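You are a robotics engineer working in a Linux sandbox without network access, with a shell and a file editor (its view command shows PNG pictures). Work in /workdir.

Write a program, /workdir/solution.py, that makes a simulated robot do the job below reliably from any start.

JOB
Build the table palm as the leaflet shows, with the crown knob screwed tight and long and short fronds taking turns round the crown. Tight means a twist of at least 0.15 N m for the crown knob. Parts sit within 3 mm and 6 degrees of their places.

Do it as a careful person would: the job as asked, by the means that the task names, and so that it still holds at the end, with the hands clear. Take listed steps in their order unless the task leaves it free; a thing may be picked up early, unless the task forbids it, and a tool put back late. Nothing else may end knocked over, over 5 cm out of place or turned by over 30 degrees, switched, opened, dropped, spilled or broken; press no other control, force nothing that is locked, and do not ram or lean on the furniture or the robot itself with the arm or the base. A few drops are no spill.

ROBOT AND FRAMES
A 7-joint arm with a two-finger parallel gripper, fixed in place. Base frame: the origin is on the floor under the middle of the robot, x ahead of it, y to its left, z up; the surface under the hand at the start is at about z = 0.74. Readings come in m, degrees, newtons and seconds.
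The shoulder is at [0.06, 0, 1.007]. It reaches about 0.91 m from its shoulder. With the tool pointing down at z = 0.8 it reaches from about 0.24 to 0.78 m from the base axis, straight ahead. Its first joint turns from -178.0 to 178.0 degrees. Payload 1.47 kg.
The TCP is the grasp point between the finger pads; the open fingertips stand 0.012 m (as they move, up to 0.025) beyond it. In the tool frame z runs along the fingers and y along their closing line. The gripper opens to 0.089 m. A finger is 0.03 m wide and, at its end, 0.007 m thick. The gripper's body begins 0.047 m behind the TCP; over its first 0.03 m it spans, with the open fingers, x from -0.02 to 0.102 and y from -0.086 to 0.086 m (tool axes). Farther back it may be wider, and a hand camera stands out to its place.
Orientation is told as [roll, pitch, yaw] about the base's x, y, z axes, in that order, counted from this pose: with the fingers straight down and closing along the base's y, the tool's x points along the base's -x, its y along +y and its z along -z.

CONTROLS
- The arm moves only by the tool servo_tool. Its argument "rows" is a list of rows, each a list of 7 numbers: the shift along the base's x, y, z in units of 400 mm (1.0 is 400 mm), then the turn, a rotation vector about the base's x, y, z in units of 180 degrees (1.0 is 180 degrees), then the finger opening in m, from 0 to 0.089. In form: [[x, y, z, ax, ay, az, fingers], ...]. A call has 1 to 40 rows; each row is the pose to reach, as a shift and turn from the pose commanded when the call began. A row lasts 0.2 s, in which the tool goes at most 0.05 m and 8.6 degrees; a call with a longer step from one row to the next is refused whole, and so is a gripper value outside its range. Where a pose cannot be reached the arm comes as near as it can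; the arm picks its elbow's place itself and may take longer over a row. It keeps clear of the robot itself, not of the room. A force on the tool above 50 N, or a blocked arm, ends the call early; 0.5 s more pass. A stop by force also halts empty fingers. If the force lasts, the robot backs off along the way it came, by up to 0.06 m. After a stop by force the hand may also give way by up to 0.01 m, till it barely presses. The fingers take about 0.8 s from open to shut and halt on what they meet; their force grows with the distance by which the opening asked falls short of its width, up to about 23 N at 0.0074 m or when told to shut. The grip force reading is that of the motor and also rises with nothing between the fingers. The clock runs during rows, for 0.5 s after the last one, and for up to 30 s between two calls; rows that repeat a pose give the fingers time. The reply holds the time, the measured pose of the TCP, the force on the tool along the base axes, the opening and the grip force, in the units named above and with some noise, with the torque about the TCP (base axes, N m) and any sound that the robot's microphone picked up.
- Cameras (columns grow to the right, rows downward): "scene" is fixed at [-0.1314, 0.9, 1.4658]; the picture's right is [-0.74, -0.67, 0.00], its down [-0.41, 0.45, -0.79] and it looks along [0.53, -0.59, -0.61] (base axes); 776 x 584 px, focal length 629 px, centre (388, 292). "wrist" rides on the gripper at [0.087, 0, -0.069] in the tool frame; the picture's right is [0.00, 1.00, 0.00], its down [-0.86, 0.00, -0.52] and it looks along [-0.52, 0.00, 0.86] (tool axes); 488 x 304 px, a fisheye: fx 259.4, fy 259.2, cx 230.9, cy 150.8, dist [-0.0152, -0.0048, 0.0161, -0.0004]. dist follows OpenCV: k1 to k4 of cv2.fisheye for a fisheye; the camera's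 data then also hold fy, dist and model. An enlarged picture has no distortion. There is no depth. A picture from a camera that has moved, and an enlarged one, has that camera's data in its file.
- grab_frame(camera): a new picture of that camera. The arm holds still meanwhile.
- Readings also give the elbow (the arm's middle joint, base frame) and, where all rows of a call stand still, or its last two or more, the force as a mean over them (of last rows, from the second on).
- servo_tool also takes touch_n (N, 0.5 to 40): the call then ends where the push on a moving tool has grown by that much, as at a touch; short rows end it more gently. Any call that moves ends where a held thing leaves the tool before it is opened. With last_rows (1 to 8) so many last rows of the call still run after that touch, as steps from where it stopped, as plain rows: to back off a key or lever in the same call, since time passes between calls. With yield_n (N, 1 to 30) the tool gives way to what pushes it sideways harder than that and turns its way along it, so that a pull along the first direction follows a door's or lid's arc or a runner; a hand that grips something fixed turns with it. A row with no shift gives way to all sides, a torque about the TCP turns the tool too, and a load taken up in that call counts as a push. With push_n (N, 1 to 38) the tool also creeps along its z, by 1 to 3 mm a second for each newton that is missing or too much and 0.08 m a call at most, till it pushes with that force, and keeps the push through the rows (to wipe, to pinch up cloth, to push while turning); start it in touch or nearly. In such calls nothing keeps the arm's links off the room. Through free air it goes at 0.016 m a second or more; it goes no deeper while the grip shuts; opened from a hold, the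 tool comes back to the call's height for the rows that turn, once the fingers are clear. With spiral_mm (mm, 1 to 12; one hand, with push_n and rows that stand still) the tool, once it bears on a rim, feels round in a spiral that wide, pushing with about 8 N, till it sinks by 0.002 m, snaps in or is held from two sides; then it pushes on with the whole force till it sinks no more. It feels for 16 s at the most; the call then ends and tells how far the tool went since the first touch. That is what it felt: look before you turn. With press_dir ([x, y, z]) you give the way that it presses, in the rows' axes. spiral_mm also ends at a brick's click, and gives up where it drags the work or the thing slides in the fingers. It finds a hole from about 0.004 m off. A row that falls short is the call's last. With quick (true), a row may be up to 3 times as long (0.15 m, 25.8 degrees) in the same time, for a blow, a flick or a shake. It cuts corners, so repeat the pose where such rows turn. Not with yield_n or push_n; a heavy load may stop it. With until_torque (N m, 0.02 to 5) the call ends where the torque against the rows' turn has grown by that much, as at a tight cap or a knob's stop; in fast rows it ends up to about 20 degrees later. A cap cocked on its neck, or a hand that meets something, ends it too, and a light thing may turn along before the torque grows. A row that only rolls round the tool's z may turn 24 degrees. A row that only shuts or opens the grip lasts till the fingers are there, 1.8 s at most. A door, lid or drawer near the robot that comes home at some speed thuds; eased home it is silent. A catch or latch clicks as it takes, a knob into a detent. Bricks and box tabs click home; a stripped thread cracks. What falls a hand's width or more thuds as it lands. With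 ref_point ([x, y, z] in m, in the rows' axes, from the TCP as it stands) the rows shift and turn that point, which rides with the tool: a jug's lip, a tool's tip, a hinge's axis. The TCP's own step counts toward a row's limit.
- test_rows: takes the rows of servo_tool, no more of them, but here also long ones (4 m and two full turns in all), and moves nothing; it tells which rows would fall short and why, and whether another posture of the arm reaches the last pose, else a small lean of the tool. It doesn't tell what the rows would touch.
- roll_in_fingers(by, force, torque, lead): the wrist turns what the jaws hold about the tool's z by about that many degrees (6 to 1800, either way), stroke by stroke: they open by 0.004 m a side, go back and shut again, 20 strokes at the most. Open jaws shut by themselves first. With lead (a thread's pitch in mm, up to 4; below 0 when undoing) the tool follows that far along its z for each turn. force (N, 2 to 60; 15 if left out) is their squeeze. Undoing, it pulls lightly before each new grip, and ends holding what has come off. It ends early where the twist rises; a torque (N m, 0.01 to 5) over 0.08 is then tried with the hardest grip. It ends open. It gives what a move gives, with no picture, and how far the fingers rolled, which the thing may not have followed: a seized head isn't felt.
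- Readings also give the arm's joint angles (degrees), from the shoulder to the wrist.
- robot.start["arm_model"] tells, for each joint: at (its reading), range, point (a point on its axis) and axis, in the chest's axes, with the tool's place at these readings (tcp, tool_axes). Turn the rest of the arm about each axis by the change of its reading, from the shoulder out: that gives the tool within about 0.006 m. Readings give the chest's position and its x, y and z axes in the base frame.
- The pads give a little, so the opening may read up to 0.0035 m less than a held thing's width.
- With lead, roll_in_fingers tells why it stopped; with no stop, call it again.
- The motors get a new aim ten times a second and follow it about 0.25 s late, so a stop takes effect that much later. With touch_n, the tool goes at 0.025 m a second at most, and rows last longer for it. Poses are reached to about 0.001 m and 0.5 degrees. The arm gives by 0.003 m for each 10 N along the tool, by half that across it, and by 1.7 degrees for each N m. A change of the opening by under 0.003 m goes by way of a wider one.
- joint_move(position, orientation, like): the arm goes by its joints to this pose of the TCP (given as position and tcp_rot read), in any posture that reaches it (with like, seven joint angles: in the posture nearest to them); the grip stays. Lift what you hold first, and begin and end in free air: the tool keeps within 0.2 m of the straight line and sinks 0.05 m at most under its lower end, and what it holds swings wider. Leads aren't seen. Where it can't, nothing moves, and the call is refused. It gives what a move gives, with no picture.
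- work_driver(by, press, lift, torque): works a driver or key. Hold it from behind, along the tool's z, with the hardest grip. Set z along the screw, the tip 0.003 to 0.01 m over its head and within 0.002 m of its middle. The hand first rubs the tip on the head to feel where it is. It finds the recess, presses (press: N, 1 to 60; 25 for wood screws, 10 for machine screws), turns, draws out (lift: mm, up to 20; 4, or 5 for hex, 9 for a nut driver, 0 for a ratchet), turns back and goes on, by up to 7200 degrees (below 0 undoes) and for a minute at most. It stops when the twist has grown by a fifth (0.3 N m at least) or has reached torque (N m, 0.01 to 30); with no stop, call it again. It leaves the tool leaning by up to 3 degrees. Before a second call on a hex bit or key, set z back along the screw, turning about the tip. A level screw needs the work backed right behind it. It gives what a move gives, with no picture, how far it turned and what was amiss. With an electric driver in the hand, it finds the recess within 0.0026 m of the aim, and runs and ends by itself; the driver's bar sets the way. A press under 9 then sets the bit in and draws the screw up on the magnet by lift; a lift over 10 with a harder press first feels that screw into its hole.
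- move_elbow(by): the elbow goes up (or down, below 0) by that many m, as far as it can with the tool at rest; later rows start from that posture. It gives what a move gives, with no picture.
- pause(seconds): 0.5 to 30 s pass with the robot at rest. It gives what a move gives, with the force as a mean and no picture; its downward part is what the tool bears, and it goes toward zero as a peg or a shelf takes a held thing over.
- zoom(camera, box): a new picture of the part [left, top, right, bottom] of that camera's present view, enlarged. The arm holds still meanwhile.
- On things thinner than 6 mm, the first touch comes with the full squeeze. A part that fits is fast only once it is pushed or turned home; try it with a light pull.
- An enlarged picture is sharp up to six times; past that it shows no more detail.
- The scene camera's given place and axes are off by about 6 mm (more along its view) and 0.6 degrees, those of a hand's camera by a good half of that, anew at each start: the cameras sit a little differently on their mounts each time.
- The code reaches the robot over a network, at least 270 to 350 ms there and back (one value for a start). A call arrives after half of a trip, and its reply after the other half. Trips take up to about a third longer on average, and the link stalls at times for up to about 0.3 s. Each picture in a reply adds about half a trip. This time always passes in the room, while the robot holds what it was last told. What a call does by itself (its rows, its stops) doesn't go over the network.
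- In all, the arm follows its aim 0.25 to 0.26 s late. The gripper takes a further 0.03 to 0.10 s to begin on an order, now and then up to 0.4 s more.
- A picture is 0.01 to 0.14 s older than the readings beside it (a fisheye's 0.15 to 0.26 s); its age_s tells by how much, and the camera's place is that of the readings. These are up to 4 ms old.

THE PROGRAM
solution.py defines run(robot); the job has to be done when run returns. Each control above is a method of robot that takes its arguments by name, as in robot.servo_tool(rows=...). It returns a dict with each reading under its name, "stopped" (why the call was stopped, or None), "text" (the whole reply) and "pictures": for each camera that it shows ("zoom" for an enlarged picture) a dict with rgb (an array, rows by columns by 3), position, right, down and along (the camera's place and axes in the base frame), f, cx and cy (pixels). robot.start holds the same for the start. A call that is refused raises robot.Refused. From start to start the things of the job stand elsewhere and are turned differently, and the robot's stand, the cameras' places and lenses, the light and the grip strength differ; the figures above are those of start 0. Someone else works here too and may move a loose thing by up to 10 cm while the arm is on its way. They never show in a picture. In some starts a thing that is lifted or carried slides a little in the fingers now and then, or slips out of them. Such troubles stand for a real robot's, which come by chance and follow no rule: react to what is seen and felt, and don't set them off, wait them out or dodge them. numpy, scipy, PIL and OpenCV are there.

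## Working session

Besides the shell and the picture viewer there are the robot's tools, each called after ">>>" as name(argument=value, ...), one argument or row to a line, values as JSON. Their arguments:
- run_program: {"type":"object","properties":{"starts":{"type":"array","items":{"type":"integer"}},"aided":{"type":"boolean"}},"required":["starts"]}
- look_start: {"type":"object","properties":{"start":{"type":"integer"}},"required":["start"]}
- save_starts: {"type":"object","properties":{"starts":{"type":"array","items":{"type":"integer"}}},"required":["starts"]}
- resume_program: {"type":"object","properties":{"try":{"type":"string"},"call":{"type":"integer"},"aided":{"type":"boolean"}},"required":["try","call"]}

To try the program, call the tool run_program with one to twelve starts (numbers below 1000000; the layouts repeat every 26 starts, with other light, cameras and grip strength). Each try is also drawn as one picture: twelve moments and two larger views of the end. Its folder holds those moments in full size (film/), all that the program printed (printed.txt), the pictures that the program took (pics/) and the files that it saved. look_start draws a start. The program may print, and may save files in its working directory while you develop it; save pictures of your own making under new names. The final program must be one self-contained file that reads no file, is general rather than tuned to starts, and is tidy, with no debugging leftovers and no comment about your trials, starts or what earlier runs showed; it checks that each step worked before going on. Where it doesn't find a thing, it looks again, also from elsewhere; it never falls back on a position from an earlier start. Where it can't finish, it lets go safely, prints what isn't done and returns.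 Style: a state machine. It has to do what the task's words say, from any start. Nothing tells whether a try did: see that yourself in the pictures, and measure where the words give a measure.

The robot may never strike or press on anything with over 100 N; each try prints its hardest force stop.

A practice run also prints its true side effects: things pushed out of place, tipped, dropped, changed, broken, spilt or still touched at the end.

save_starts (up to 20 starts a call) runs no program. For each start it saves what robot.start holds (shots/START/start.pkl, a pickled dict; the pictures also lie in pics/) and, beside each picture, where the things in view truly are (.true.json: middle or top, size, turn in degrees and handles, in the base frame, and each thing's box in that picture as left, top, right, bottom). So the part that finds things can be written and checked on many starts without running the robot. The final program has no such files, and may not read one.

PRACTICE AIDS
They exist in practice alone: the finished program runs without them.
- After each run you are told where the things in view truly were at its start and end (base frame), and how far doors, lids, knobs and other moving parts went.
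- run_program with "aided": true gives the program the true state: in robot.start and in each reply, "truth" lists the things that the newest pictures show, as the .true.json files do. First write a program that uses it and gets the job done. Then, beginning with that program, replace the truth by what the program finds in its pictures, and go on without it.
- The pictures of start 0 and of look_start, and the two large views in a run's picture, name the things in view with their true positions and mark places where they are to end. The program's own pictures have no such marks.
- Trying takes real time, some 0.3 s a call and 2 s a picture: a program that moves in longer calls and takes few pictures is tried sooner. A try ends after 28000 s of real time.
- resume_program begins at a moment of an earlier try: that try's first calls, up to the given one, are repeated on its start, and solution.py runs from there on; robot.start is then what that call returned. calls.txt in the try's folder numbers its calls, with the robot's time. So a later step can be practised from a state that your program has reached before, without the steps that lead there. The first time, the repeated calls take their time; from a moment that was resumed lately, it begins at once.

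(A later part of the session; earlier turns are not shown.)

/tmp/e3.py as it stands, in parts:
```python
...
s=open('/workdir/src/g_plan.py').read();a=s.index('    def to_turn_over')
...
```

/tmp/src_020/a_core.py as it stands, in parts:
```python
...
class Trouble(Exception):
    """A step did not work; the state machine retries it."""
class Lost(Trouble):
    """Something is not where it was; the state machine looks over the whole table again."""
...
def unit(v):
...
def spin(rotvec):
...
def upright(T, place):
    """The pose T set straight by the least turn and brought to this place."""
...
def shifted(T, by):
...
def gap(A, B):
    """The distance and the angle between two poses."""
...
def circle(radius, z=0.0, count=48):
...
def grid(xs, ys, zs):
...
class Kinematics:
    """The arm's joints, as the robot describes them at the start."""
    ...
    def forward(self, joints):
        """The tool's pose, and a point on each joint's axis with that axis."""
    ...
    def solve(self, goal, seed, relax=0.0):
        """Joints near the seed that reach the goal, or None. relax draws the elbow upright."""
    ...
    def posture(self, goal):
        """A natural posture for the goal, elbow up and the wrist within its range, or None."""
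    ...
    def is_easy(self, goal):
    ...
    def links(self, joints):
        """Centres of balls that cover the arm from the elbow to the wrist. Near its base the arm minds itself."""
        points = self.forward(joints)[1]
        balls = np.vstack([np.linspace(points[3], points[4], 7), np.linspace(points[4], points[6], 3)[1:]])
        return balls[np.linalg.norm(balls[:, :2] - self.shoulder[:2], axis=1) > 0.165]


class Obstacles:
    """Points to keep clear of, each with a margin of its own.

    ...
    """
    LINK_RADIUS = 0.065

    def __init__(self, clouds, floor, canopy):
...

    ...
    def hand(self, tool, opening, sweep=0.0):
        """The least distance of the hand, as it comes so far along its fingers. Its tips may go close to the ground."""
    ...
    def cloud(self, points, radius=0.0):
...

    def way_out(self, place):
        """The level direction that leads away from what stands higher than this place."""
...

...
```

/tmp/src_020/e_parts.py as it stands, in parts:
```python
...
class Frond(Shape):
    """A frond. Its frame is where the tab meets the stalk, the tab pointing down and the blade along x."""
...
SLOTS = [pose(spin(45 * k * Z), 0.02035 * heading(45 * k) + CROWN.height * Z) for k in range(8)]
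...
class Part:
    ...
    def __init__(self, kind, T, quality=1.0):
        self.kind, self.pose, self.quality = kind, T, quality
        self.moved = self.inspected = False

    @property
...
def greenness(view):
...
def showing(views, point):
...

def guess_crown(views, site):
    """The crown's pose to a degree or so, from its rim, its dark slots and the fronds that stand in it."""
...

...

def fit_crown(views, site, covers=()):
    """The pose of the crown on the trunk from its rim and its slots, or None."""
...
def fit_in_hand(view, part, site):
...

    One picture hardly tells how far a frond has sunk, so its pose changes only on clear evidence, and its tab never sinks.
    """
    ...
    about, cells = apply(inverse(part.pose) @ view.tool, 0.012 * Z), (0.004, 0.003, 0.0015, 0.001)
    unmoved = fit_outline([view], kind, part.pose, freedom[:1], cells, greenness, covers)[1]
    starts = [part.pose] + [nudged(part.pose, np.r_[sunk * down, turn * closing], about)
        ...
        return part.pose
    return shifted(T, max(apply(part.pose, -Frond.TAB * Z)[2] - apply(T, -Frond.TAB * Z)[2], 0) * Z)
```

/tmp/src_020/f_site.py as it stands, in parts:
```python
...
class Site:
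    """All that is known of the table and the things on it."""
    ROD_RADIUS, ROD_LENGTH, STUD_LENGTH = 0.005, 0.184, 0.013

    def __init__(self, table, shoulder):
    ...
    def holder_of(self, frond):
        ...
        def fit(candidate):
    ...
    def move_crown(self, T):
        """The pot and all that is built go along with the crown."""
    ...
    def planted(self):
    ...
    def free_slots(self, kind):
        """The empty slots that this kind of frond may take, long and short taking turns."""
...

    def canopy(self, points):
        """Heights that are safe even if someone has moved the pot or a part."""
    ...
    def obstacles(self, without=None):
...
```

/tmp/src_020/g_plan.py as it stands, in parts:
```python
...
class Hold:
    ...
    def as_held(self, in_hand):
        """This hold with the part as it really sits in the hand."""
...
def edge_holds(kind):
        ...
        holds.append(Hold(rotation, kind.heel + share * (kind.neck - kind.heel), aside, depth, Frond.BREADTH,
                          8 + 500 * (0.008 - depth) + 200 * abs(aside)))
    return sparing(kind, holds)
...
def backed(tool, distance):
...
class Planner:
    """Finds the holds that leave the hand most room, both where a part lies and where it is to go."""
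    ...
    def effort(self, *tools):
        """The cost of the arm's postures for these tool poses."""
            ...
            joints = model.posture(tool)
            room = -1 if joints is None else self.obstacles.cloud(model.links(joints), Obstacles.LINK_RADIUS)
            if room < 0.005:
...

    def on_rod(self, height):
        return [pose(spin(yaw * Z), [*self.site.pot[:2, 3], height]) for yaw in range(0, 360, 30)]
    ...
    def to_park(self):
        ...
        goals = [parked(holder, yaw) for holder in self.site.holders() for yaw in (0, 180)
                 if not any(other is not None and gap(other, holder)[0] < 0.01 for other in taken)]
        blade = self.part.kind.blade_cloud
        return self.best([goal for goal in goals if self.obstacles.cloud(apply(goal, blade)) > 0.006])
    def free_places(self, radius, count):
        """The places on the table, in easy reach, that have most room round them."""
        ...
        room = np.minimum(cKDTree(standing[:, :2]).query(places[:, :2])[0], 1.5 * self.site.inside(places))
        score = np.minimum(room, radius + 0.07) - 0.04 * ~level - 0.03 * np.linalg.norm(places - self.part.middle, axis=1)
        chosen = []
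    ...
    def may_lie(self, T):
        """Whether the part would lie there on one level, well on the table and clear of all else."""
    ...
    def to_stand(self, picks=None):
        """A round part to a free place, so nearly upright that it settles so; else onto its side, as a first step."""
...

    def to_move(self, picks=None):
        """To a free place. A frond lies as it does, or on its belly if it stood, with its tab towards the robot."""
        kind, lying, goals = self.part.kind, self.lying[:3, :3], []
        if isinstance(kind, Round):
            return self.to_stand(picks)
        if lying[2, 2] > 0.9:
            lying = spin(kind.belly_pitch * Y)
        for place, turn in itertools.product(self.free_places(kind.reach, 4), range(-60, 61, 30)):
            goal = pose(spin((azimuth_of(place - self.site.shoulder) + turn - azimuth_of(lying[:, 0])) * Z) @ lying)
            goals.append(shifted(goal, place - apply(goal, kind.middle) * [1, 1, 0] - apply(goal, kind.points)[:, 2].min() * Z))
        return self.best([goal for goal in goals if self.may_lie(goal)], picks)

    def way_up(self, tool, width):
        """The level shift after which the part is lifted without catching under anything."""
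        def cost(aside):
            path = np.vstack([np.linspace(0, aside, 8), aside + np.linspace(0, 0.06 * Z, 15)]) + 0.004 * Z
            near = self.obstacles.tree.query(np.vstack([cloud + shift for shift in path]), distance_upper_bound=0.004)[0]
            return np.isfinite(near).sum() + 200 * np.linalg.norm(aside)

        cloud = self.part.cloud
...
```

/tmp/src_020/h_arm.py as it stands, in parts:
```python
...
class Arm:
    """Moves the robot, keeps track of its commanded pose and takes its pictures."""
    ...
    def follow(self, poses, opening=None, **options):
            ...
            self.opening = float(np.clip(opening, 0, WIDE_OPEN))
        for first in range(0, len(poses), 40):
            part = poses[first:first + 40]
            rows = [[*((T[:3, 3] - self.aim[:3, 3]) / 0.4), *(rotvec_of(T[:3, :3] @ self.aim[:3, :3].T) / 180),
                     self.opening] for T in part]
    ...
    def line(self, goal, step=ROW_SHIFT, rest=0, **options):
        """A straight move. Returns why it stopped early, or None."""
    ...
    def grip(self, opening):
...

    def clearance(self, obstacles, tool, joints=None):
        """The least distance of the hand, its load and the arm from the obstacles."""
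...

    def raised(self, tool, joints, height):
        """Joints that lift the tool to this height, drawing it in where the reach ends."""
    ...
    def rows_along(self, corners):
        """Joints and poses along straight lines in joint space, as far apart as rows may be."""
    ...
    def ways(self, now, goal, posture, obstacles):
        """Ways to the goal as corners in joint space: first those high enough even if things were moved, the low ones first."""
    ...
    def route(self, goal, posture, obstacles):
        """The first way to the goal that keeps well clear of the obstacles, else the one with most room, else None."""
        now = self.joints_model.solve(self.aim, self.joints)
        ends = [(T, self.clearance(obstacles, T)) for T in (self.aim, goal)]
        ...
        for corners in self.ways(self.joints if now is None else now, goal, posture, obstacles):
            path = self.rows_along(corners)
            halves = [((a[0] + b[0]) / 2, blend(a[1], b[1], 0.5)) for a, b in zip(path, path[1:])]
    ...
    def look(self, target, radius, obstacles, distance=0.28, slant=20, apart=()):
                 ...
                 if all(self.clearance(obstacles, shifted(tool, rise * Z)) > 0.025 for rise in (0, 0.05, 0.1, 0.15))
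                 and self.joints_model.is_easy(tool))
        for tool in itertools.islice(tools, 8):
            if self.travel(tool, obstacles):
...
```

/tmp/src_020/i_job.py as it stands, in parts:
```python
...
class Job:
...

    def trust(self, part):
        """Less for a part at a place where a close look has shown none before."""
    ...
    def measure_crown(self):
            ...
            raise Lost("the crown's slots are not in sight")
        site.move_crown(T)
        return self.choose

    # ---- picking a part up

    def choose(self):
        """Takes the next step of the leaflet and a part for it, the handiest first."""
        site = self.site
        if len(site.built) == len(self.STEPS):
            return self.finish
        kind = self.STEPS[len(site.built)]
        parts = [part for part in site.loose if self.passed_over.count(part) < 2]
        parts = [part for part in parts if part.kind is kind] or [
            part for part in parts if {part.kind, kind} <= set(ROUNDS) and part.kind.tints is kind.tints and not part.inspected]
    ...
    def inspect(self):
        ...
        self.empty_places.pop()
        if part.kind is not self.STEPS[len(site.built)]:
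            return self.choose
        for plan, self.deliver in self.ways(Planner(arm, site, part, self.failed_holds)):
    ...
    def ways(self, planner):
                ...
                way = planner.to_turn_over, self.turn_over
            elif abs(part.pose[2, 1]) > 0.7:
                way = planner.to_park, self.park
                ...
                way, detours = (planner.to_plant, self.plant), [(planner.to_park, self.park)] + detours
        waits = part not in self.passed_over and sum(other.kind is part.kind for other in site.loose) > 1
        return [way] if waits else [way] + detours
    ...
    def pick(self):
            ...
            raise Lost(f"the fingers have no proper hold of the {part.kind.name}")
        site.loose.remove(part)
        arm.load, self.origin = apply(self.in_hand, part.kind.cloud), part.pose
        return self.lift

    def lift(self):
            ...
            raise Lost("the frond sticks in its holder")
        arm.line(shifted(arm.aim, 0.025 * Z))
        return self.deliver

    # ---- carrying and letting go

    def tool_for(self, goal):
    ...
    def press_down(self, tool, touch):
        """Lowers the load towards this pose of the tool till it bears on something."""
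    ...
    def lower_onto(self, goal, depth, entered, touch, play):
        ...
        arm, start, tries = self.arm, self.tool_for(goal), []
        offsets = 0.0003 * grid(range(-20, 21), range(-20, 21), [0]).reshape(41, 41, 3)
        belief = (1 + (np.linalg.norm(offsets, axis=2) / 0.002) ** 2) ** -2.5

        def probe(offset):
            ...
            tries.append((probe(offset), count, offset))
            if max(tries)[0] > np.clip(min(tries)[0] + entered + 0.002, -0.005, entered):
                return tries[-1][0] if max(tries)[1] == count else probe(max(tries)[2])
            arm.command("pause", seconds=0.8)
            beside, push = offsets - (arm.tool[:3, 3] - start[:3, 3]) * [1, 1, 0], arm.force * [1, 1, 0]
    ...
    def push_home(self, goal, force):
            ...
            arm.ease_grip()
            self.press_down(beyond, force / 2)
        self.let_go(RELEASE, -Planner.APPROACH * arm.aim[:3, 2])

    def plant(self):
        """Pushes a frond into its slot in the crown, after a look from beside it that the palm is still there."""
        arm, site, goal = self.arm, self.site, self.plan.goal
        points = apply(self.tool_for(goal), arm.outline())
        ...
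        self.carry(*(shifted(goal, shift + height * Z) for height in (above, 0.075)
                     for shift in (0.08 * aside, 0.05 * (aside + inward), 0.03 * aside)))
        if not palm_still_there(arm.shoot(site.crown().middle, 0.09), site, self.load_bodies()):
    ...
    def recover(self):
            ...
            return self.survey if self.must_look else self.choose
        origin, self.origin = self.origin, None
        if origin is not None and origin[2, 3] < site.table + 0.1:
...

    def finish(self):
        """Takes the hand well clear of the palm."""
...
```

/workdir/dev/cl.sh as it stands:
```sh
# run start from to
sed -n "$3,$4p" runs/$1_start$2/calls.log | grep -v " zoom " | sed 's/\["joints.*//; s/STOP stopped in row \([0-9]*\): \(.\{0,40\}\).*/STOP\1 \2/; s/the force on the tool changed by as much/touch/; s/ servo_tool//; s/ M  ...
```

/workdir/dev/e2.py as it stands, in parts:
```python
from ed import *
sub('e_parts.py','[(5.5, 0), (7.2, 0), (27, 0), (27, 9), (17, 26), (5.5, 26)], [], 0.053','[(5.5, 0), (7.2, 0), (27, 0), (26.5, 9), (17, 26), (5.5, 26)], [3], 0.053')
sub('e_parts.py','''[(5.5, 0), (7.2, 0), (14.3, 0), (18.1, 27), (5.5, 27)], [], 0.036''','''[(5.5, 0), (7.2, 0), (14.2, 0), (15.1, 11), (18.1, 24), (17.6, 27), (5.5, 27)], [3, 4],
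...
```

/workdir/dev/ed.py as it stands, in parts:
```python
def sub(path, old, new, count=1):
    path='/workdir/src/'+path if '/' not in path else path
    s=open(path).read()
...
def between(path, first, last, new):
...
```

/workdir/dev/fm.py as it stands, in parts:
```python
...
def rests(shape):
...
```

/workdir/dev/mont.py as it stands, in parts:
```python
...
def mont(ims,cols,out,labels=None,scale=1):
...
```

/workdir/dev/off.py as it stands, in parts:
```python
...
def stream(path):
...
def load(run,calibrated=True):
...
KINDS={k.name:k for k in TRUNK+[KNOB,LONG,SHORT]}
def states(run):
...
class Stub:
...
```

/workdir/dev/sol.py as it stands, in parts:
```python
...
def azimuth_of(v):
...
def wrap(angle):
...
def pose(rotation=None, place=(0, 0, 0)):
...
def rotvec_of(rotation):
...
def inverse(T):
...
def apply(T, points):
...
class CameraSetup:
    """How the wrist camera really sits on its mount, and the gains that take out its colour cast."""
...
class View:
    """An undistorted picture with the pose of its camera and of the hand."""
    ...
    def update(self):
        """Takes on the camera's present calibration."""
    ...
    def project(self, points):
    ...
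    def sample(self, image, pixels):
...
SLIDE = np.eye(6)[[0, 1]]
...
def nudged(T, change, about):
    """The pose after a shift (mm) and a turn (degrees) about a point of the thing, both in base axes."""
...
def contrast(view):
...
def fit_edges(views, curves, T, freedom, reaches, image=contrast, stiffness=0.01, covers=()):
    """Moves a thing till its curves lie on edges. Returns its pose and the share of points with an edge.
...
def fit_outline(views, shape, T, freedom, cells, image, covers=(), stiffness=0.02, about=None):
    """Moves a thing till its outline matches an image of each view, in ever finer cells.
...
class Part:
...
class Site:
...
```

```bash
cd /workdir && cat dev/v4.py; sed -n 1,135p src/c_fit.py | sed -n '/^def fit_outline/,/^def /p'; sed -n '/^def nudged/,/^def /p' src/c_fit.py; grep -n "^ANYHOW\|^SHIFT\|^SLIDE\|^FLAT" src/*.py; bash dev/cl.sh 020 107 202 208; bash dev/cl.sh 020 113 338 344
```

```text
import sys;sys.path.insert(0,'/workdir/dev')
from off import *
import sol
_f=sol.fit_outline;L=[]
def f(*a,**k):
    r=_f(*a,**k);L.append(r);return r
sol.fit_outline=f
for run in sys.argv[1:]:
    S=states(run);V,st,cam=load(run)
    for e,n in zip(S,S[1:]):
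        if e['name'] in('plant','park') and n['view']-e['view']==(2 if e['name']=='plant' else 1):
            v=V[n['view']-1];p=Part(e['part'].kind,v.tool@e['in_hand']);L.clear();T=sol.fit_in_hand(v,p,e['site'])
            t=min([t for t in v.e['truth'] if 'frond' in t['name']],key=lambda t:np.linalg.norm(p.middle-t['centre']),default=None)
            if len(L)>2 or T is not p.pose or (t and np.linalg.norm(p.middle-t['centre'])>.005): print(run,v.index,np.round([l[1] for l in L],2),'KEPT' if T is p.pose else f'{gap(T,p.pose)[1]:.0f}',t and (((p.middle-t['centre'])*1000).round(1),((apply(T,p.kind.middle)-t['centre'])*1000).round(1),t['tilt']),flush=True)
def nudged(T, change, about):
    """The pose after a shift (mm) and a turn (degrees) about a point of the thing, both in base axes."""
    turn, pivot = spin(change[3:]), apply(T, about)
    return pose(turn @ T[:3, :3], pivot + turn @ (T[:3, 3] - pivot) + change[:3] / 1000)


def loop(points):
src/c_fit.py:53:SLIDE = np.eye(6)[[0, 1]]
src/c_fit.py:54:SHIFT = np.eye(6)[[0, 1, 2]]
src/c_fit.py:55:FLAT = np.eye(6)[[0, 1, 5]]
src/c_fit.py:56:ANYHOW = np.eye(6)
202 pick {1} t 383.1 [0.4207,0.578,0.821] [0.1,0.2,-90.0] F [-0.5,0.4,0.5] w 0.0514 0.0  
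203 pick {9,t4} t 385.8 [0.4209,0.5781,0.7827] [0.1,0.2,-90.0] F [0.3,-0.4,0.0] w 0.0514 0.0  
204 pick {2} t 387.0 [0.4213,0.5772,0.7801] [-0.2,-0.2,-89.9] F [0.3,-0.1,0.6] w 0.0514 0.1  
205 pick {2} t 388.2 [0.4213,0.5772,0.7802] [-0.2,-0.2,-89.9] F [-0.9,0.3,-0.2] w 0.0514 0.1  
206 pick {2} t 390.0 [0.4211,0.5773,0.7802] [-0.2,-0.2,-90.0] F [0.07,-0.07,0.08] w 0.0 21.3  
207 pick {2} t 391.8 [0.421,0.5774,0.7802] [-0.2,-0.2,-89.9] F [0.01,0.18,-0.17] w 0.0519 0.0  
208 pick {2} t 393.1 [0.4187,0.578,0.8342] [0.0,0.1,-89.9] F [-0.5,0.6,0.8] w 0.0519 0.1  
338 pick {1} t 631.1 [0.475,0.3913,0.8142] [0.1,-0.1,179.8] F [0.1,0.7,-0.4] w 0.0638 0.0  
339 pick {9,t4} t 633.7 [0.4724,0.3891,0.7726] [0.2,-0.2,179.8] F [0.0,-0.3,0.4] w 0.0638 0.0  
340 pick {2} t 634.9 [0.4731,0.3897,0.7714] [-0.2,0.2,-179.7] F [0.2,0.9,0.5] w 0.0638 0.1  
341 pick {2} t 636.2 [0.4747,0.3894,0.7711] [-0.2,0.2,-179.7] F [-0.5,-0.4,0.2] w 0.0638 0.1  
342 pick {2} t 638.2 [0.4743,0.3901,0.7723] [-0.1,0.2,-179.7] F [-0.46,-0.78,2.46] w 0.0001 14.8  
343 pick {2} t 640.0 [0.4742,0.3902,0.771] [0.1,0.2,-179.7] F [-0.22,0.28,1.11] w 0.0643 0.0  
344 pick {2} t 641.4 [0.4747,0.3895,0.827] [0.1,0.2,-179.7] F [0.5,0.0,0.7] w 0.0643 0.1  
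```

```bash
cd /workdir && export OMP_NUM_THREADS=1 && sed -n '/^def fit_outline/,$p' src/c_fit.py | head -48; cat > dev/w5.py <<'EOF'
import sys;sys.path.insert(0,'/workdir/dev')
from off import *
import os
out=[]
for d in sorted(glob.glob('/workdir/runs/01[789]_start*')+glob.glob('/workdir/runs/020_start*')):
    run=os.path.basename(d)
    try: S=states(run);E=stream(d+'/views.pkl')
    except Exception as x: print(run,x);continue
    for e,n in zip(S,S[1:]):
        if e['name'] in('plant','park') and n['view']-e['view']==(2 if e['name']=='plant' else 1):
            k=n['view']-1;s=e['site']
            out.append(dict(run=run,k=k,name=e['name'],e=E[k],kind=e['part'].kind.name,in_hand=e['in_hand'],goal=e['goal'],
              others=[(p.kind.name,p.pose) for p in s.loose+s.built]))
pickle.dump(out,open('/tmp/inhand.pkl','wb'));print(len(out))
EOF
python dev/w5.py
```

```text
def fit_outline(views, shape, T, freedom, cells, image, covers=(), stiffness=0.02, about=None):
    """Moves a thing till its outline matches an image of each view, in ever finer cells.

    Returns its pose, the overlap (0 to 1) of outline and image, and how many whole views of it there are.
    """
    about = shape.middle if about is None else about
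    lever = np.linalg.norm(np.ptp(shape.points, axis=0)) / 3
    masks = [np.float32(view.lit * ~view.draw(covers, 1)) for view in views]
    start, change, windows = T, np.zeros(len(freedom)), []
    for cell in cells:
        steps = 0.4 * cell * np.abs(freedom) @ np.repeat([1000, np.degrees(1 / lever)], 3)
        windows = [Window(view, shape, T, cell, image(view), mask) for view, mask in zip(views, masks)]

        def misses(x):
            moved = nudged(start, x @ freedom, about)
            return np.concatenate([window.misses(moved) for window in windows])

        for _ in range(5):
            for window in windows:
                window.watch(T)
            if sum(window.band.sum() for window in windows) < 20:
                return T, 0.0, 0.0
            miss = misses(change)
            J = np.column_stack([(misses(change + step) - misses(change - step)) / 2 for step in np.diag(steps)]) / steps
            weight = 1 / (1 + (miss / 0.5) ** 2)
            step = -np.linalg.solve(J.T @ (J * weight[:, None]) + np.diag(stiffness + 0.02 / steps ** 2),
                                    J.T @ (weight * miss) + stiffness * change)
            size = np.abs(step / steps).max()
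            change = change + step * min(1.3, 6 / max(size, 1e-9))
            T = nudged(start, change @ freedom, about)
            if size < 0.2:
                break
    common = either = sights = 0.0
    for window in windows:
        window.watch(T)
        drawn = window.render(T)
        common += np.minimum(drawn, window.seen)[window.band].sum()
        either += np.maximum(drawn, window.seen)[window.band].sum()
        sights += drawn[window.band].sum() / max(drawn.sum(), 1)
    return T, common / max(either, 1), sights
159
```

```bash
cd /workdir && export OMP_NUM_THREADS=1 && cat > dev/w6.py <<'EOF'
import sys;sys.path.insert(0,'/workdir/dev')
from off import *
D=pickle.load(open('/tmp/inhand.pkl','rb'))
def mk(d):
    e=d['e'];cam=CameraSetup();cam.offsets=[e['off']];cam.mount=e['mount'];cam.gains=e['gains']
    return e,cam
def view_of(d,offs={}):
    e=d['e']
    if d['run'] not in offs: offs[d['run']]=[x['off'] for x in stream(f"/workdir/runs/{d['run']}/views.pkl")]
    cam=CameraSetup();cam.offsets=offs[d['run']][:d['k']+1];cam.mount=e['mount'];cam.gains=e['gains']
    v=View.__new__(View);v.raw=e['raw'];v.size=v.raw.shape[1::-1];v.focal=e['f'];v.centre=e['c'];v.camera=cam;v.tool=e['tool'];v.opening=e['opening'];v.told=e['told'];v.e=e;v.update();return v
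def setup(d):
    v=view_of(d);p=Part(KINDS[d['kind']],v.tool@d['in_hand']);s=Site(.74,np.zeros(3));s.loose=[Part(KINDS[n],T) for n,T in d['others']]
    t=min([t for t in v.e['truth'] if 'frond' in t['name']],key=lambda t:np.linalg.norm(p.middle-t['centre']),default=None)
    return v,p,s,t
if __name__=='__main__':
  R=[]
  for d in D[int(sys.argv[1])::2]:
    v,p,s,t=setup(d);kind=p.kind
    closing,none=v.tool[:3,1],np.zeros(3)
    covers=[b for o in s.loose if o.kind in (CROWN,LONG,SHORT) for b in o.bodies]
    about,cells=apply(inverse(p.pose)@v.tool,0.012*Z),(0.004,0.003,0.0015,0.001)
    fr=np.array([[*closing,*none],[*none,*closing]])
    _,o0,si=fit_outline([v],kind,p.pose,fr[:1],cells,greenness,covers)
    T,o1,_=fit_outline([v],kind,p.pose,fr,cells,greenness,covers,0.1,about)
    r=rotvec_of(p.pose[:3,:3].T@T[:3,:3])
    R.append((d['run'],d['k'],d['name'],d['kind'][0],v.opening,round(azimuth_of(d['in_hand'][:3,0])),o0,o1,si,r[1],t and t['tilt'],p.tilt,t and 1000*(p.middle-t['centre'])[2]))
  pickle.dump(R,open(f'/tmp/r{sys.argv[1]}.pkl','wb'))
EOF
python dev/w6.py 0 & python dev/w6.py 1; wait; python - <<'EOF'
import pickle,numpy as np
R=pickle.load(open('/tmp/r0.pkl','rb'))+pickle.load(open('/tmp/r1.pkl','rb'))
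F=[r for r in R if r[10] is not None and r[4]<.01]
print(len(R),len(F))
print('pitch fit for tilt<=1:',np.percentile([r[9] for r in F if r[10]<=1],[0,5,25,50,75,95,100]).round(1),'gain',np.percentile([r[7]-r[6] for r in F if r[10]<=1],[5,50,90,95,100]).round(2),'o0',np.percentile([r[6] for r in F if r[10]<=1],[0,5,50]).round(2))
for r in sorted(R,key=lambda r:r[4]>.01):
    if r[10] is None or r[10]>1 or abs(r[9])>2 or r[6]<.7 or r[4]>.01: print(r[0][1:3]+r[0][9:],r[1],r[2],r[3],'w%.1f cam%d o0 %.2f o1 %.2f s%.2f pitch %.1f'%(1000*r[4],*r[5:10]),'true',r[10],'%.1f'%(r[12] or 0))
EOF
```

```text
159 143
pitch fit for tilt<=1: [-2.7 -0.9 -0.3  0.1  0.4  3.2  7.6] gain [-0.    0.    0.01  0.02  0.05] o0 [0.69 0.84 0.94]
1726 209 park s w8.0 cam0 o0 0.92 o1 0.88 s0.94 pitch 2.1 true 0 -0.7
1728 124 plant l w7.9 cam0 o0 0.72 o1 0.84 s0.90 pitch 6.8 true 6 10.4
1728 177 plant s w8.1 cam0 o0 0.88 o1 0.94 s0.93 pitch 4.0 true 3 3.4
1729 112 plant l w8.0 cam0 o0 0.89 o1 0.93 s0.92 pitch -1.5 true 3 -0.7
1735 193 park s w7.9 cam0 o0 0.87 o1 0.91 s0.95 pitch 4.1 true 1 -0.1
1735 202 park s w8.1 cam0 o0 0.93 o1 0.92 s0.95 pitch 3.7 true 1 0.2
1735 211 park s w8.2 cam0 o0 0.93 o1 0.92 s0.96 pitch 3.7 true 1 -0.7
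20106 142 plant s w7.7 cam0 o0 0.92 o1 0.93 s0.82 pitch 4.2 true 5 5.0
20106 208 plant s w7.8 cam0 o0 0.88 o1 0.94 s0.89 pitch 4.8 true 4 4.6
20109 81 plant l w7.8 cam180 o0 0.91 o1 0.91 s0.30 pitch -2.7 true 1 -0.1
20109 109 plant s w8.2 cam0 o0 0.93 o1 0.93 s0.87 pitch 3.4 true 0 1.4
20111 148 plant s w8.1 cam180 o0 0.69 o1 0.75 s0.43 pitch 3.3 true 2 5.0
20111 163 plant s w7.8 cam0 o0 0.91 o1 0.94 s0.91 pitch 6.7 true 3 3.3
20113 159 plant s w7.8 cam0 o0 0.91 o1 0.96 s0.90 pitch 2.8 true 2 3.1
20113 216 plant s w8.1 cam0 o0 0.91 o1 0.96 s0.79 pitch 2.8 true 1 0.5
20115 136 plant s w8.0 cam0 o0 0.96 o1 0.97 s0.86 pitch -1.1 true 2 -1.1
1726 197 plant s w8.1 cam180 o0 0.70 o1 0.71 s0.44 pitch -0.6 true 1 0.4
1726 231 park s w8.1 cam0 o0 0.88 o1 0.87 s0.95 pitch 2.3 true 0 0.9
1728 131 plant l w7.9 cam0 o0 0.84 o1 0.87 s0.91 pitch 3.9 true 3 4.3
1728 184 plant s w8.0 cam0 o0 0.91 o1 0.96 s0.69 pitch 4.4 true 3 3.7
1731 74 plant l w7.9 cam0 o0 0.81 o1 0.93 s0.89 pitch 4.4 true 3 4.0
1732 126 plant l w8.1 cam-180 o0 0.40 o1 0.56 s0.41 pitch 9.1 true 23 22.0
20104 120 plant s w8.0 cam180 o0 0.69 o1 0.70 s0.43 pitch -0.6 true 0 -0.0
20106 143 park s w7.7 cam0 o0 0.78 o1 0.89 s0.95 pitch 9.5 true 10 9.8
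20107 116 plant s w8.0 cam0 o0 0.94 o1 0.94 s0.90 pitch 4.4 true 0 1.5
20108 183 plant s w8.0 cam180 o0 0.85 o1 0.85 s0.25 pitch 6.1 true 0 0.2
20108 223 plant s w8.4 cam-180 o0 0.86 o1 0.87 s0.28 pitch 7.6 true 0 0.0
20113 102 plant l w7.8 cam0 o0 0.41 o1 0.85 s0.89 pitch 23.7 true 23 25.1
1726 192 park s w12.3 cam119 o0 0.77 o1 0.78 s0.18 pitch 0.0 true 3 -0.2
1726 225 park s w13.3 cam-58 o0 0.87 o1 0.90 s0.97 pitch 0.0 true 4 -1.2
20104 115 park s w12.5 cam119 o0 0.82 o1 0.85 s0.19 pitch -0.0 true 3 -0.6
20104 148 park s w13.2 cam-58 o0 0.91 o1 0.90 s0.95 pitch -0.0 true 2 -1.0
20107 138 park s w12.4 cam-61 o0 0.89 o1 0.91 s0.92 pitch -0.0 true 3 -0.6
20108 131 park s w12.8 cam119 o0 0.70 o1 0.70 s0.17 pitch -0.0 true 2 0.3
20108 158 park s w12.6 cam115 o0 0.75 o1 0.78 s0.15 pitch -0.0 true 1 0.7
20114 142 park s w14.9 cam-58 o0 0.75 o1 0.74 s0.92 pitch 0.0 true 23 -2.9
1726 152 park l w13.1 cam-43 o0 0.86 o1 0.89 s0.93 pitch 0.0 true 3 -2.0
1735 157 park l w12.8 cam-137 o0 0.72 o1 0.72 s0.14 pitch -0.0 true 3 -1.5
20106 203 park s w12.2 cam-58 o0 0.92 o1 0.89 s0.96 pitch -0.0 true 2 -0.0
20110 146 park s w14.7 cam119 o0 0.63 o1 0.64 s0.25 pitch 0.0 true 15 -0.6
20111 143 park s w12.8 cam-58 o0 0.93 o1 0.93 s0.96 pitch -0.0 true 2 0.4
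20111 158 park s w12.3 cam-58 o0 0.91 o1 0.95 s0.96 pitch 0.0 true 0 0.1
20115 131 park s w12.9 cam118 o0 0.82 o1 0.85 s0.32 pitch -0.0 true 3 -0.8
20115 144 park s w12.7 cam119 o0 0.81 o1 0.83 s0.33 pitch -0.0 true 4 -0.9
```

```bash
cd /workdir && export OMP_NUM_THREADS=1 && cat > /tmp/e1.py <<'EOF'
import sys;sys.path.insert(0,'/workdir/dev')
from ed import *
A,E,F,G,H,J=['/workdir/src/'+n for n in ('a_core.py','e_parts.py','f_site.py','g_plan.py','h_arm.py','i_job.py')]
sub(A,'''        points = self.forward(joints)[1]
        balls = np.vstack([np.linspace(points[3], points[4], 7), np.linspace(points[4], points[6], 3)[1:]])
''','''        _, points, axes = self.forward(joints)
        forearm = np.linspace(points[4], points[4] + axes[4] * (axes[4] @ (points[3] - points[4])), 9)
        spine = np.vstack([forearm, np.linspace(points[4], points[6], 4)[1:]])
        breadth = np.r_[[0.028] * 9, 0.02, 0.01, 0][:, None] * axes[5]
        balls = np.vstack([spine + breadth, spine - breadth])
''')
sub(A,"    LINK_RADIUS = 0.065\n","    LINK_RADIUS = 0.047\n")
EOF
cat dev/ed.py; python /tmp/e1.py && python dev/build.py >/dev/null && cat > dev/w4.py <<'EOF'
import sys;sys.path.insert(0,'/workdir/dev')
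from off import *
ims=[]
for run in ('020_start111','020_start104','020_start106','020_start107','020_start109','020_start113'):
    st=pickle.load(open(f'/workdir/runs/{run}/start.pkl','rb'));K=Kinematics(st);p=st['pictures']['scene']
    im=p['rgb'].copy();R=np.array([p['right'],p['down'],p['along']]);m=np.zeros(im.shape[:2],np.uint8)
    j=np.array(st['joint angles']);K.shoulder=K.shoulder+5
    for b in K.links(j):
        c=R@(b-p['position']);uv=(p['f']*c[:2]/c[2]+[p['cx'],p['cy']])
        cv2.circle(m,tuple(int(x) for x in uv),int(p['f']*0.047/c[2]),1,-1)
    cv2.drawContours(im,cv2.findContours(m,cv2.RETR_LIST,cv2.CHAIN_APPROX_NONE)[0],-1,(255,0,0),1)
    ims.append(im[0:260,250:776])
mont(ims,3,'/workdir/pics/m.png')
EOF
python dev/w4.py
```

```text
def sub(path, old, new, count=1):
    path='/workdir/src/'+path if '/' not in path else path
    s=open(path).read()
    assert old in s, (path, old[:70])
    open(path,'w').write(s.replace(old,new,count))
def between(path, first, last, new):
    path='/workdir/src/'+path if '/' not in path else path
    s=open(path).read();a=s.index(first);b=s.index(last,a)
    open(path,'w').write(s[:a]+new+s[b:])
```

View /workdir/pics/m.png

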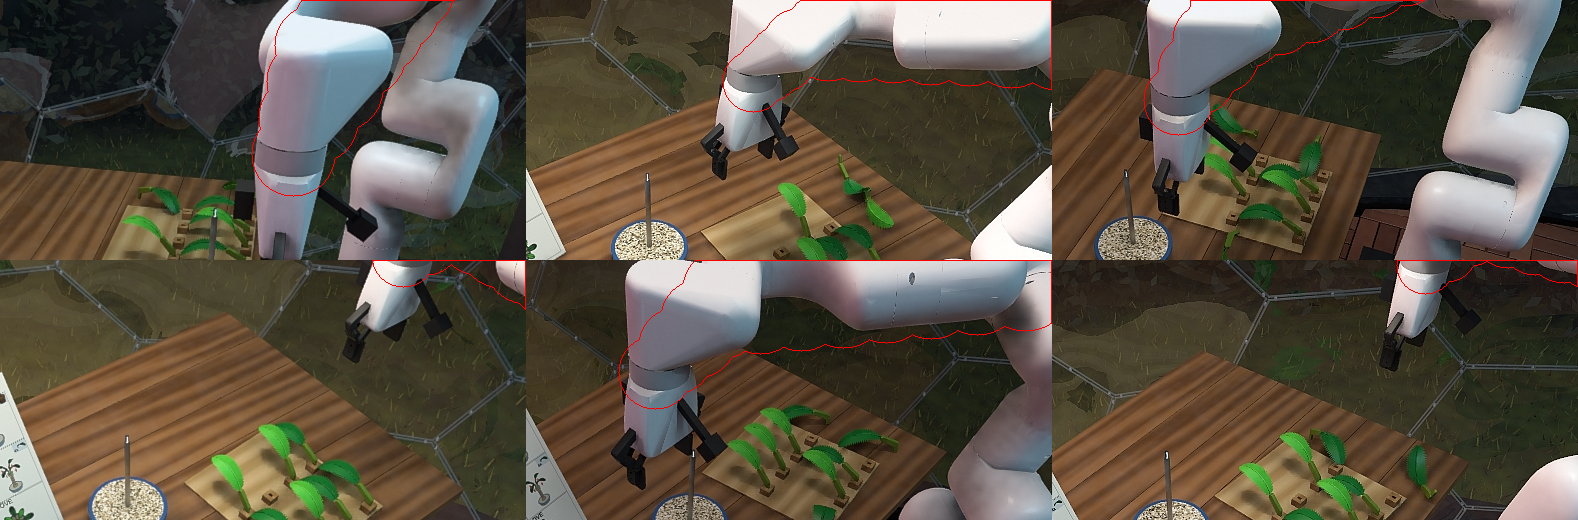

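```bash
cd /workdir && export OMP_NUM_THREADS=1 && cat > /tmp/e2.py <<'EOF'
import sys;sys.path.insert(0,'/workdir/dev')
from ed import *
A,E,F,G,H,J='a_core.py','e_parts.py','f_site.py','g_plan.py','h_arm.py','i_job.py'
between(A,"        forearm = np.linspace(points[4]","        return balls[","""        elbow, wrist, flange = points[[3, 4, 6]]
        forearm = np.linspace(wrist + axes[4] * (axes[4] @ (elbow - wrist)), wrist, 9)
        spine = np.vstack([forearm, np.linspace(wrist, flange, 4)[1:3]])
        breadth = np.r_[[0.028] * 9, 0.02, 0.01][:, None] * axes[5]
        neck = np.linspace(flange + axes[6] * (axes[6] @ (wrist - flange)), flange, 3)
        balls = np.vstack([spine + breadth, spine - breadth, neck])
""")
sub(A,'''    def way_out(self, place):''','''    def arm(self, links):
        return self.cloud(links, self.LINK_RADIUS)

    def way_out(self, place):''')
sub(G,"self.obstacles.cloud(model.links(joints), Obstacles.LINK_RADIUS)","self.obstacles.arm(model.links(joints))")
# follow
sub(H,'''        for first in range(0, len(poses), 40):
            part = poses[first:first + 40]
''','''        for first in range(0, len(poses), 39):
            part = poses[max(first - 1, 0):first + 39]
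            if np.greater(gap(self.aim, part[0]), (0.0495, 8.5)).any():
                return "the arm has fallen behind"
''')
between(H,"    def clearance(self","    def raised(",'''    def clearance(self, obstacles, tool):
        """The least distance of the hand and its load from the obstacles."""
        clear = obstacles.hand(tool, self.width)
        return clear if self.load is None else min(clear, obstacles.cloud(apply(tool, self.load)))

''')
between(H,"        now = self.joints_model.solve(self.aim, self.joints)","            path = self.rows_along(corners)",'''        def clearances(joints, tool):
            return np.array([self.clearance(obstacles, tool), obstacles.arm(self.joints_model.links(joints))])

        def room(joints, tool):
            need = np.min([clear - 0.002 + 0.15 * gap(T, tool)[0] for T, clear in ends], axis=0, initial=0.025)
            return 1 + ((clearances(joints, tool) - need) / np.maximum(need, 0.005)).min()

        now = self.joints_model.solve(self.aim, self.joints)
        now = self.joints if now is None else now
        ends = [(self.aim, clearances(now, self.aim)), (goal, np.maximum(clearances(posture, goal), [-np.inf, 0.006]))]
        best, most = None, 0.2
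        for corners in self.ways(now, goal, posture, obstacles):
''')
sub(H,'''                 and self.joints_model.is_easy(tool))
        for tool in''','''                 and self.joints_model.is_easy(tool) and obstacles.arm(self.joints_model.links(self.joints_model.posture(tool))) > 0.025)
        for tool in''')
# crown
between(E,"def guess_crown(","def fit_crown(",'''def guess_crown(views, wide_views, site):
    """The crown's pose to a degree or so: from its rim and its dark slots, and in wide pictures from its fronds."""
    def darkness(T):
        return -sum(view.sample(contrast(view), view.project(apply(T, slots)))[:, 1].mean() for view in views)

    def leafiness(T):
        return sum(np.mean([view.sample(greenness(view), view.project(apply(T, marks))).mean()
                            for view in showing(wide_views, apply(T, marks.mean(0)))] or [0.5]) for marks in blades)

    crown = site.crown()
    rim = fit_edges(views, CROWN.rim, crown.pose, SLIDE, (0.004, 0.002), covers=site.covers(crown))[0]
    slots = [slot[:3, 3] + 0.002 * k * slot[:3, 0] for slot in SLOTS for k in (-1, 0, 1)]
    blades = [apply(inverse(crown.pose) @ frond.pose, frond.kind.blade_marks) for frond in site.planted()]
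    turned = {turn: pose(spin((azimuth_of(rim[:3, 0]) + turn) * Z), rim[:3, 3]) for turn in range(-60, 61)}
    rough = max(range(-50, 51), key=lambda turn: leafiness(turned[turn]) - abs(turn) / 150)
    return max((turned[rough + turn] for turn in (range(-8, 9) if blades else range(-22, 23))),
               key=lambda T: darkness(T) + 3 * leafiness(T))


''')
sub(J,"guess_crown(views, site)","guess_crown(views, self.views, site)")
# in hand
between(E,"    unmoved = fit_outline([view], kind, part.pose, freedom[:1]","@@@" if 0 else "    return shifted(T, max(",'''    _, unmoved, sights = fit_outline([view], kind, part.pose, freedom[:1], cells, greenness, covers)
    starts = [part.pose] + [nudged(part.pose, np.r_[sunk * down, turn * closing], about)
                            for sunk, turn in itertools.product((0, 8), (-26, -13, 13, 26)) if unmoved < 0.7]
    T, overlap, _ = max((fit_outline([view], kind, start, freedom, cells, greenness, covers, np.array([0.3, 1, 0.3, 0.1]), about)
                         for start in starts), key=lambda fit: fit[1] - 0.002 * gap(fit[0], part.pose)[1])
    if max(overlap, unmoved) < 0.58 and sights > 0.1:
        raise Trouble(f"the {kind.name} does not sit in the fingers as it should")
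    if overlap < unmoved + 0.13:
        T = fit_outline([view], kind, part.pose, freedom[[0, 3]], cells, greenness, covers, 0.1, about)[0]
        turn = rotvec_of(T[:3, :3] @ part.pose[:3, :3].T)
        return nudged(part.pose, np.r_[none, 0.7 * turn], about) if sights > 0.6 and np.linalg.norm(turn) > 2 else part.pose
''')
sub(E,"One picture hardly tells how far a frond has sunk, so its pose changes only on clear evidence, and its tab never sinks.",
 "One picture hardly tells how far a frond has sunk: without clear evidence it has only turned, and its tab never sinks.")
sub(E,"        self.moved = self.inspected = False\n","        self.moved = self.inspected = self.cornered = False\n")
sub(G,"8 + 500 * (0.008 - depth) + 200 * abs(aside)))","8 + 500 * (0.008 - depth) + 200 * abs(aside) + 3 * (camera < 0)))")
# lowering
sub(J,'''        offsets = 0.0003 * grid(range(-20, 21), range(-20, 21), [0]).reshape(41, 41, 3)
        belief = (1 + (np.linalg.norm(offsets, axis=2) / 0.002) ** 2) ** -2.5
''','''        offsets = 0.0003 * grid(range(-25, 26), range(-25, 26), [0]).reshape(51, 51, 3)
        along_pads = offsets @ unit(np.cross(start[:3, 1], Z))
        belief = (1 + ((offsets ** 2).sum(2) - 0.6 * along_pads ** 2) / 0.0017 ** 2) ** -2.5
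''')
sub(J,'''            if max(tries)[0] > np.clip(min(tries)[0] + entered + 0.002, -0.005, entered):
                return tries[-1][0] if max(tries)[1] == count else probe(max(tries)[2])
''','''            *misses, deepest = sorted(tries)
            if deepest[0] > np.clip(np.median([miss[0] for miss in misses] or [0]) + entered + 0.002, -0.005, entered):
                return deepest[0] if deepest[1] == count else probe(deepest[2])
            if count > 1 and deepest[0] < -0.011:
                break
''')
sub(J,'''            self.press_down(beyond, force / 2)
        self.let_go''','''            self.press_down(beyond, force / 2)
        if arm.tool[2, 3] - self.tool_for(goal)[2, 3] > 0.008:
            arm.grip(0.0)
            arm.line(shifted(arm.aim, 0.04 * Z), step=0.008)
            raise Lost("the tab sticks at the mouth of the slot")
        self.let_go''')
sub(J,"(0.08 * aside, 0.05 * (aside + inward), 0.03 * aside)))","(0.08 * aside, 0.05 * (aside + inward), 0.03 * aside, -0.06 * aside)))")
sub(J,'''        arm.line(shifted(arm.aim, 0.025 * Z))
        return self.deliver''','''        arm.line(shifted(arm.aim, 0.025 * Z))
        if isinstance(part.kind, Frond) and arm.width > self.plan.hold.width + 0.0014 and self.deliver != self.set_down:
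            raise Trouble(f"the {part.kind.name} has rolled between the fingers")
        return self.deliver''')
sub(J,'''        site.loose.remove(part)
        arm.load, self.origin''','''        site.loose.remove(part)
        part.cornered = False
        arm.load, self.origin''')
# recover
between(J,"        origin, self.origin = self.origin, None","    def finish(",'''        part, origin, self.origin = self.part, self.origin, None
        part.pose = origin
        if origin is not None and site.holder_of(part) is not None:
            self.plan.goal = upright(origin, apply(origin, -Frond.TAB / 2 * Z) + Frond.TAB / 2 * Z)
            return self.park
        part.pose = arm.tool @ self.in_hand
        planner, picks = Planner(arm, site, part), [(0, self.plan.opening, self.plan.hold.as_held(self.in_hand))]
        was_low = origin is not None and origin[2, 3] < site.table + 0.1
        plan = None if was_low and planner.may_lie(origin) else planner.to_move(picks)
        if plan is None and not was_low:
            raise Trouble(f"there is no place for the {part.kind.name}")
        self.plan.goal = origin if plan is None else plan.goal
        return self.set_down

''')
between(G,"    def to_move(self","    def way_up(",'''    def to_move(self, picks=None):
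        """To a free place, a frond with its tab towards the robot: best as it lies, or on its belly if it stood."""
        kind = self.part.kind
        if isinstance(kind, Round):
            return self.to_stand(picks)
        places = self.free_places(kind.reach, 4)
        best = spin(kind.belly_pitch * Y) if self.lying[2, 2] > 0.9 else self.lying[:3, :3]
        for lying, drop in [(best, 0)] + [(rest[:3, :3], self.DROP) for rest in kind.rests[:-1] if picks]:
            goals = []
            for place, turn in itertools.product(places, range(-60, 61, 30)):
                goal = pose(spin((azimuth_of(place - self.site.shoulder) + turn - azimuth_of(lying[:, 0])) * Z) @ lying)
                lowest = apply(goal, kind.points)[:, 2].min()
                goals.append(shifted(goal, place - apply(goal, kind.middle) * [1, 1, 0] + (drop - lowest) * Z))
            plan = self.best([goal for goal in goals if self.may_lie(goal)], picks)
            if plan is not None:
                return plan
        return None

''')
# look ahead
sub(F,"    def canopy(self, points):",'''    def grown(self, frond):
        """The palm as it may be by the time of this frond, with nothing else lying about."""
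        site = copy.copy(self)
        site.loose = []
        site.built = self.built + [Part(kind, slot) for kind in {LONG, frond.kind} for slot in self.free_slots(kind)]
        return site

    def from_palm(self, points):
        """How far the points lie outside the spread of the finished palm."""
        return np.linalg.norm(points[..., :2] - self.pot[:2, 3], axis=-1) - self.SPREAD

    def canopy(self, points):''')
sub(F,"    ROD_RADIUS, ROD_LENGTH, STUD_LENGTH = 0.005, 0.184, 0.013\n","    ROD_RADIUS, ROD_LENGTH, STUD_LENGTH, SPREAD = 0.005, 0.184, 0.013, 0.145\n")
sub(G,"    def on_rod(self, height):",'''    def can_pick(self):
        tools = ((cost, self.lying @ hold.grasp) for cost, _, hold in self.picks[:25])
        return any(cost + self.effort(tool, backed(tool, self.APPROACH)) < 28 for cost, tool in tools)

    def on_rod(self, height):''')
sub(G,'''                 if not any(other is not None and gap(other, holder)[0] < 0.01 for other in taken)]''',
'''                 if not any(other is not None and gap(other, holder)[0] < 0.01 for other in taken)
                 and not (self.part.cornered and self.site.from_palm(holder[:3, 3]) < 0.1)]''')
sub(G,'''        score = np.minimum(room, radius + 0.07)''','''        if isinstance(self.part.kind, Frond):
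            room = np.minimum(room, self.site.from_palm(places))
        score = np.minimum(room, radius + 0.07)''')
sub(J,'''        site.move_crown(T)
        return self.choose

''','''        site.move_crown(T)
        return self.look_ahead

    def look_ahead(self):
        """Marks the fronds that the growing palm would leave the hand no room for."""
        site = self.site
        for part in site.loose:
            part.cornered = (isinstance(part.kind, Frond) and site.from_palm(part.middle) < 0.15
                             and not Planner(self.arm, site.grown(part), part).can_pick())
        return self.choose

''')
sub(J,'''        """Takes the next step of the leaflet and a part for it, the handiest first."""''','''        """Takes the next step of the leaflet and a part for it: one that would get cornered, else the handiest."""''')
sub(J,"        parts = [part for part in parts if part.kind is kind] or [","        parts = [part for part in parts if part.cornered] or [part for part in parts if part.kind is kind] or [")
sub(J,"        if part.kind is not self.STEPS[len(site.built)]:\n            return self.choose","        if not (self.is_due(part) or part.cornered):\n            return self.choose")
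sub(J,"            elif abs(part.pose[2, 1]) > 0.7:","            elif abs(part.pose[2, 1]) > 0.7 or not self.is_due(part):")
sub(J,"        waits = part not in self.passed_over and sum(","        waits = part not in self.passed_over and not part.cornered and sum(")
sub(J,"    def trust(self, part):",'''    def is_due(self, part):
        return part.kind is self.STEPS[len(self.site.built)]

    def trust(self, part):''')
EOF
python /tmp/e2.py && python dev/build.py && grep -n "clearance(" src/*.py | grep -v "def " && cat > dev/w7.py <<'EOF'
import sys;sys.path.insert(0,'/workdir/dev')
from off import *
import os
for d in (sorted(glob.glob('/workdir/runs/020_start*')+glob.glob('/workdir/runs/017_start*')))[int(sys.argv[1])::2]:
    run=os.path.basename(d);S=states(run);st=pickle.load(open(d+'/start.pkl','rb'));arm=Arm(Stub(st))
    k=[i for i,s in enumerate(S) if s['name']=='measure_crown']
    if not k: continue
    site=S[k[0]+1]['site'];out=[];t=time.time()
    for p in site.loose:
        if isinstance(p.kind,Frond) and site.from_palm(p.middle)<.15:
            P=Planner(arm,site.grown(p),p);c=min([cost+P.effort(T,backed(T,.055)) for cost,_,h in P.picks[:25] for T in [p.pose@h.grasp]],default=np.inf)
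            out.append(f"{p.kind.name[0]} r{site.from_palm(p.pose[:3,3])+.145:.2f} t{p.tilt:.0f} c{c:.0f}")
    print(run[4:],out,round(time.time()-t),flush=True)
EOF
python dev/w7.py 0 > /tmp/o0 & python dev/w7.py 1 >/tmp/o1; wait; cat /tmp/o0 /tmp/o1
```

```text
2546 lines
src/h_arm.py:149:            return np.array([self.clearance(obstacles, tool), obstacles.arm(self.joints_model.links(joints))])
src/h_arm.py:259:                 if all(self.clearance(obstacles, shifted(tool, rise * Z)) > 0.025 for rise in (0, 0.05, 0.1, 0.15))
src/i_job.py:80:            if any(arm.clearance(obstacles, tool) > 0.01 and arm.travel(tool, obstacles) for tool in tools):
src/i_job.py:313:                    and all(arm.clearance(obstacles, shifted(tool, height * Z)) > 0.02 for height in (0, 0.08, 0.16))):
start26 ['s r0.22 t67 c28', 'l r0.32 t6 c3'] 7
start28 ['s r0.27 t5 c3', 'l r0.33 t5 c3', 's r0.20 t76 c12'] 7
start32 ['l r0.33 t10 c1', 's r0.19 t66 cinf', 's r0.19 t4 c8', 's r0.21 t66 cinf'] 4
start34 ['s r0.25 t5 c3', 's r0.19 t5 c5', 'l r0.27 t14 c3', 'l r0.29 t6 c4'] 5
start104 ['s r0.22 t67 c28', 'l r0.32 t5 c3'] 2
start107 ['s r0.27 t66 c15', 's r0.23 t4 c3', 'l r0.34 t5 c3'] 3
start109 ['s r0.26 t4 c4', 's r0.20 t4 c8', 'l r0.25 t10 c2'] 3
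start111 ['s r0.18 t5 cinf', 's r0.23 t5 c7', 's r0.18 t64 c20', 'l r0.29 t5 c3', 'l r0.17 t6 cinf'] 8
start114 ['s r0.23 t5 c4', 's r0.28 t5 c3', 's r0.27 t54 cinf', 's r0.29 t5 c3', 'l r0.23 t5 c4'] 4
start29 ['s r0.23 t4 c3', 's r0.27 t66 c14', 'l r0.34 t4 c1'] 12
start31 ['s r0.20 t4 c7', 's r0.26 t5 c4', 'l r0.25 t9 c2'] 3
start35 ['s r0.22 t5 c3', 'l r0.32 t4 c3'] 2
start106 ['s r0.27 t4 c3', 'l r0.33 t5 c3', 's r0.20 t74 c13'] 3
start108 ['s r0.19 t5 c6', 's r0.24 t4 c4', 'l r0.29 t5 c4'] 3
start110 ['s r0.21 t65 c39', 's r0.19 t65 cinf', 'l r0.33 t12 c1', 's r0.19 t5 c11'] 4
start113 ['s r0.22 t4 c4', 'l r0.32 t4 c3'] 2
start115 ['l r0.14 t14 c5', 's r0.24 t5 c4', 'l r0.28 t13 c3', 's r0.17 t65 c19'] 4
```

```bash
cd /workdir && export OMP_NUM_THREADS=1 && cat > dev/w8.py <<'EOF'
import sys;sys.path.insert(0,'/workdir/dev')
from off import *
import os
for d in (sorted(glob.glob('/workdir/runs/020_start*')+glob.glob('/workdir/runs/017_start*')))[int(sys.argv[1])::2]:
    run=os.path.basename(d);S=states(run)
    K=[i for i,s in enumerate(S[:-1]) if s['name']=='measure_crown' and s['site'].planted() and S[i+1]['view']-s['view']==3 and S[i-2]['name']=='survey'][:2]
    if not K: continue
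    V,st,cam=load(run)
    for i in K:
        e=S[i];site=e['site'];close=V[e['view']:e['view']+3];wide=V[S[i-2]['view']:e['view']];y0=azimuth_of(site.crown().pose[:3,0]);out=[];t=time.time()
        T0=site.crown().pose.copy()
        for turn in (0,20,-35):
            site.move_crown(T0@pose(spin(turn*Z)));out.append(round(wrap(azimuth_of(guess_crown(close,wide,site)[:3,0])-y0)))
        site.move_crown(T0)
        tr=[t_ for t_ in close[0].e['truth'] if 'slotted' in t_['name']]
        print(run[4:],e['call'],len(site.planted()),out,'truth',tr and round((tr[0]['yaw']-y0+22)%45-22),round(time.time()-t),flush=True)
    del V
EOF
python dev/w8.py 0 > /tmp/o0 & python dev/w8.py 1 >/tmp/o1; wait; cat /tmp/o0 /tmp/o1
```

```text
start26 734 3 [1, 0, 0] truth 1 1
start26 781 3 [0, 0, 0] truth 0 1
start28 761 3 [0, 0, 0] truth 0 1
start28 1042 7 [0, 0, 0] truth 0 2
start32 706 2 [0, 0, 0] truth 0 1
start32 946 3 [0, 0, 0] truth 0 1
start34 756 6 [0, 0, 0] truth 0 2
start34 811 6 [0, 0, 0] truth 0 2
start111 1079 7 [-2, -2, -2] truth -2 2
start111 1150 7 [-3, -3, -2] truth 0 1
start114 777 7 [0, 0, 0] truth 0 2
start114 820 7 [0, 0, 0] truth 0 2
start29 596 3 [0, 0, 0] truth 0 1
start29 753 5 [11, 11, 11] truth 11 2
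start35 722 2 [0, 0, 0] truth 0 1
start35 817 2 [0, 0, 0] truth 0 1
start106 932 4 [0, 0, 0] truth 0 1
start106 1121 7 [1, 1, 1] truth 1 2
start108 731 7 [0, 0, 0] truth 0 1
start108 966 7 [-44, 46, -44] truth 1 1
start113 658 2 [0, 0, 0] truth 0 0
start113 1021 7 [0, 0, 0] truth 0 2
```

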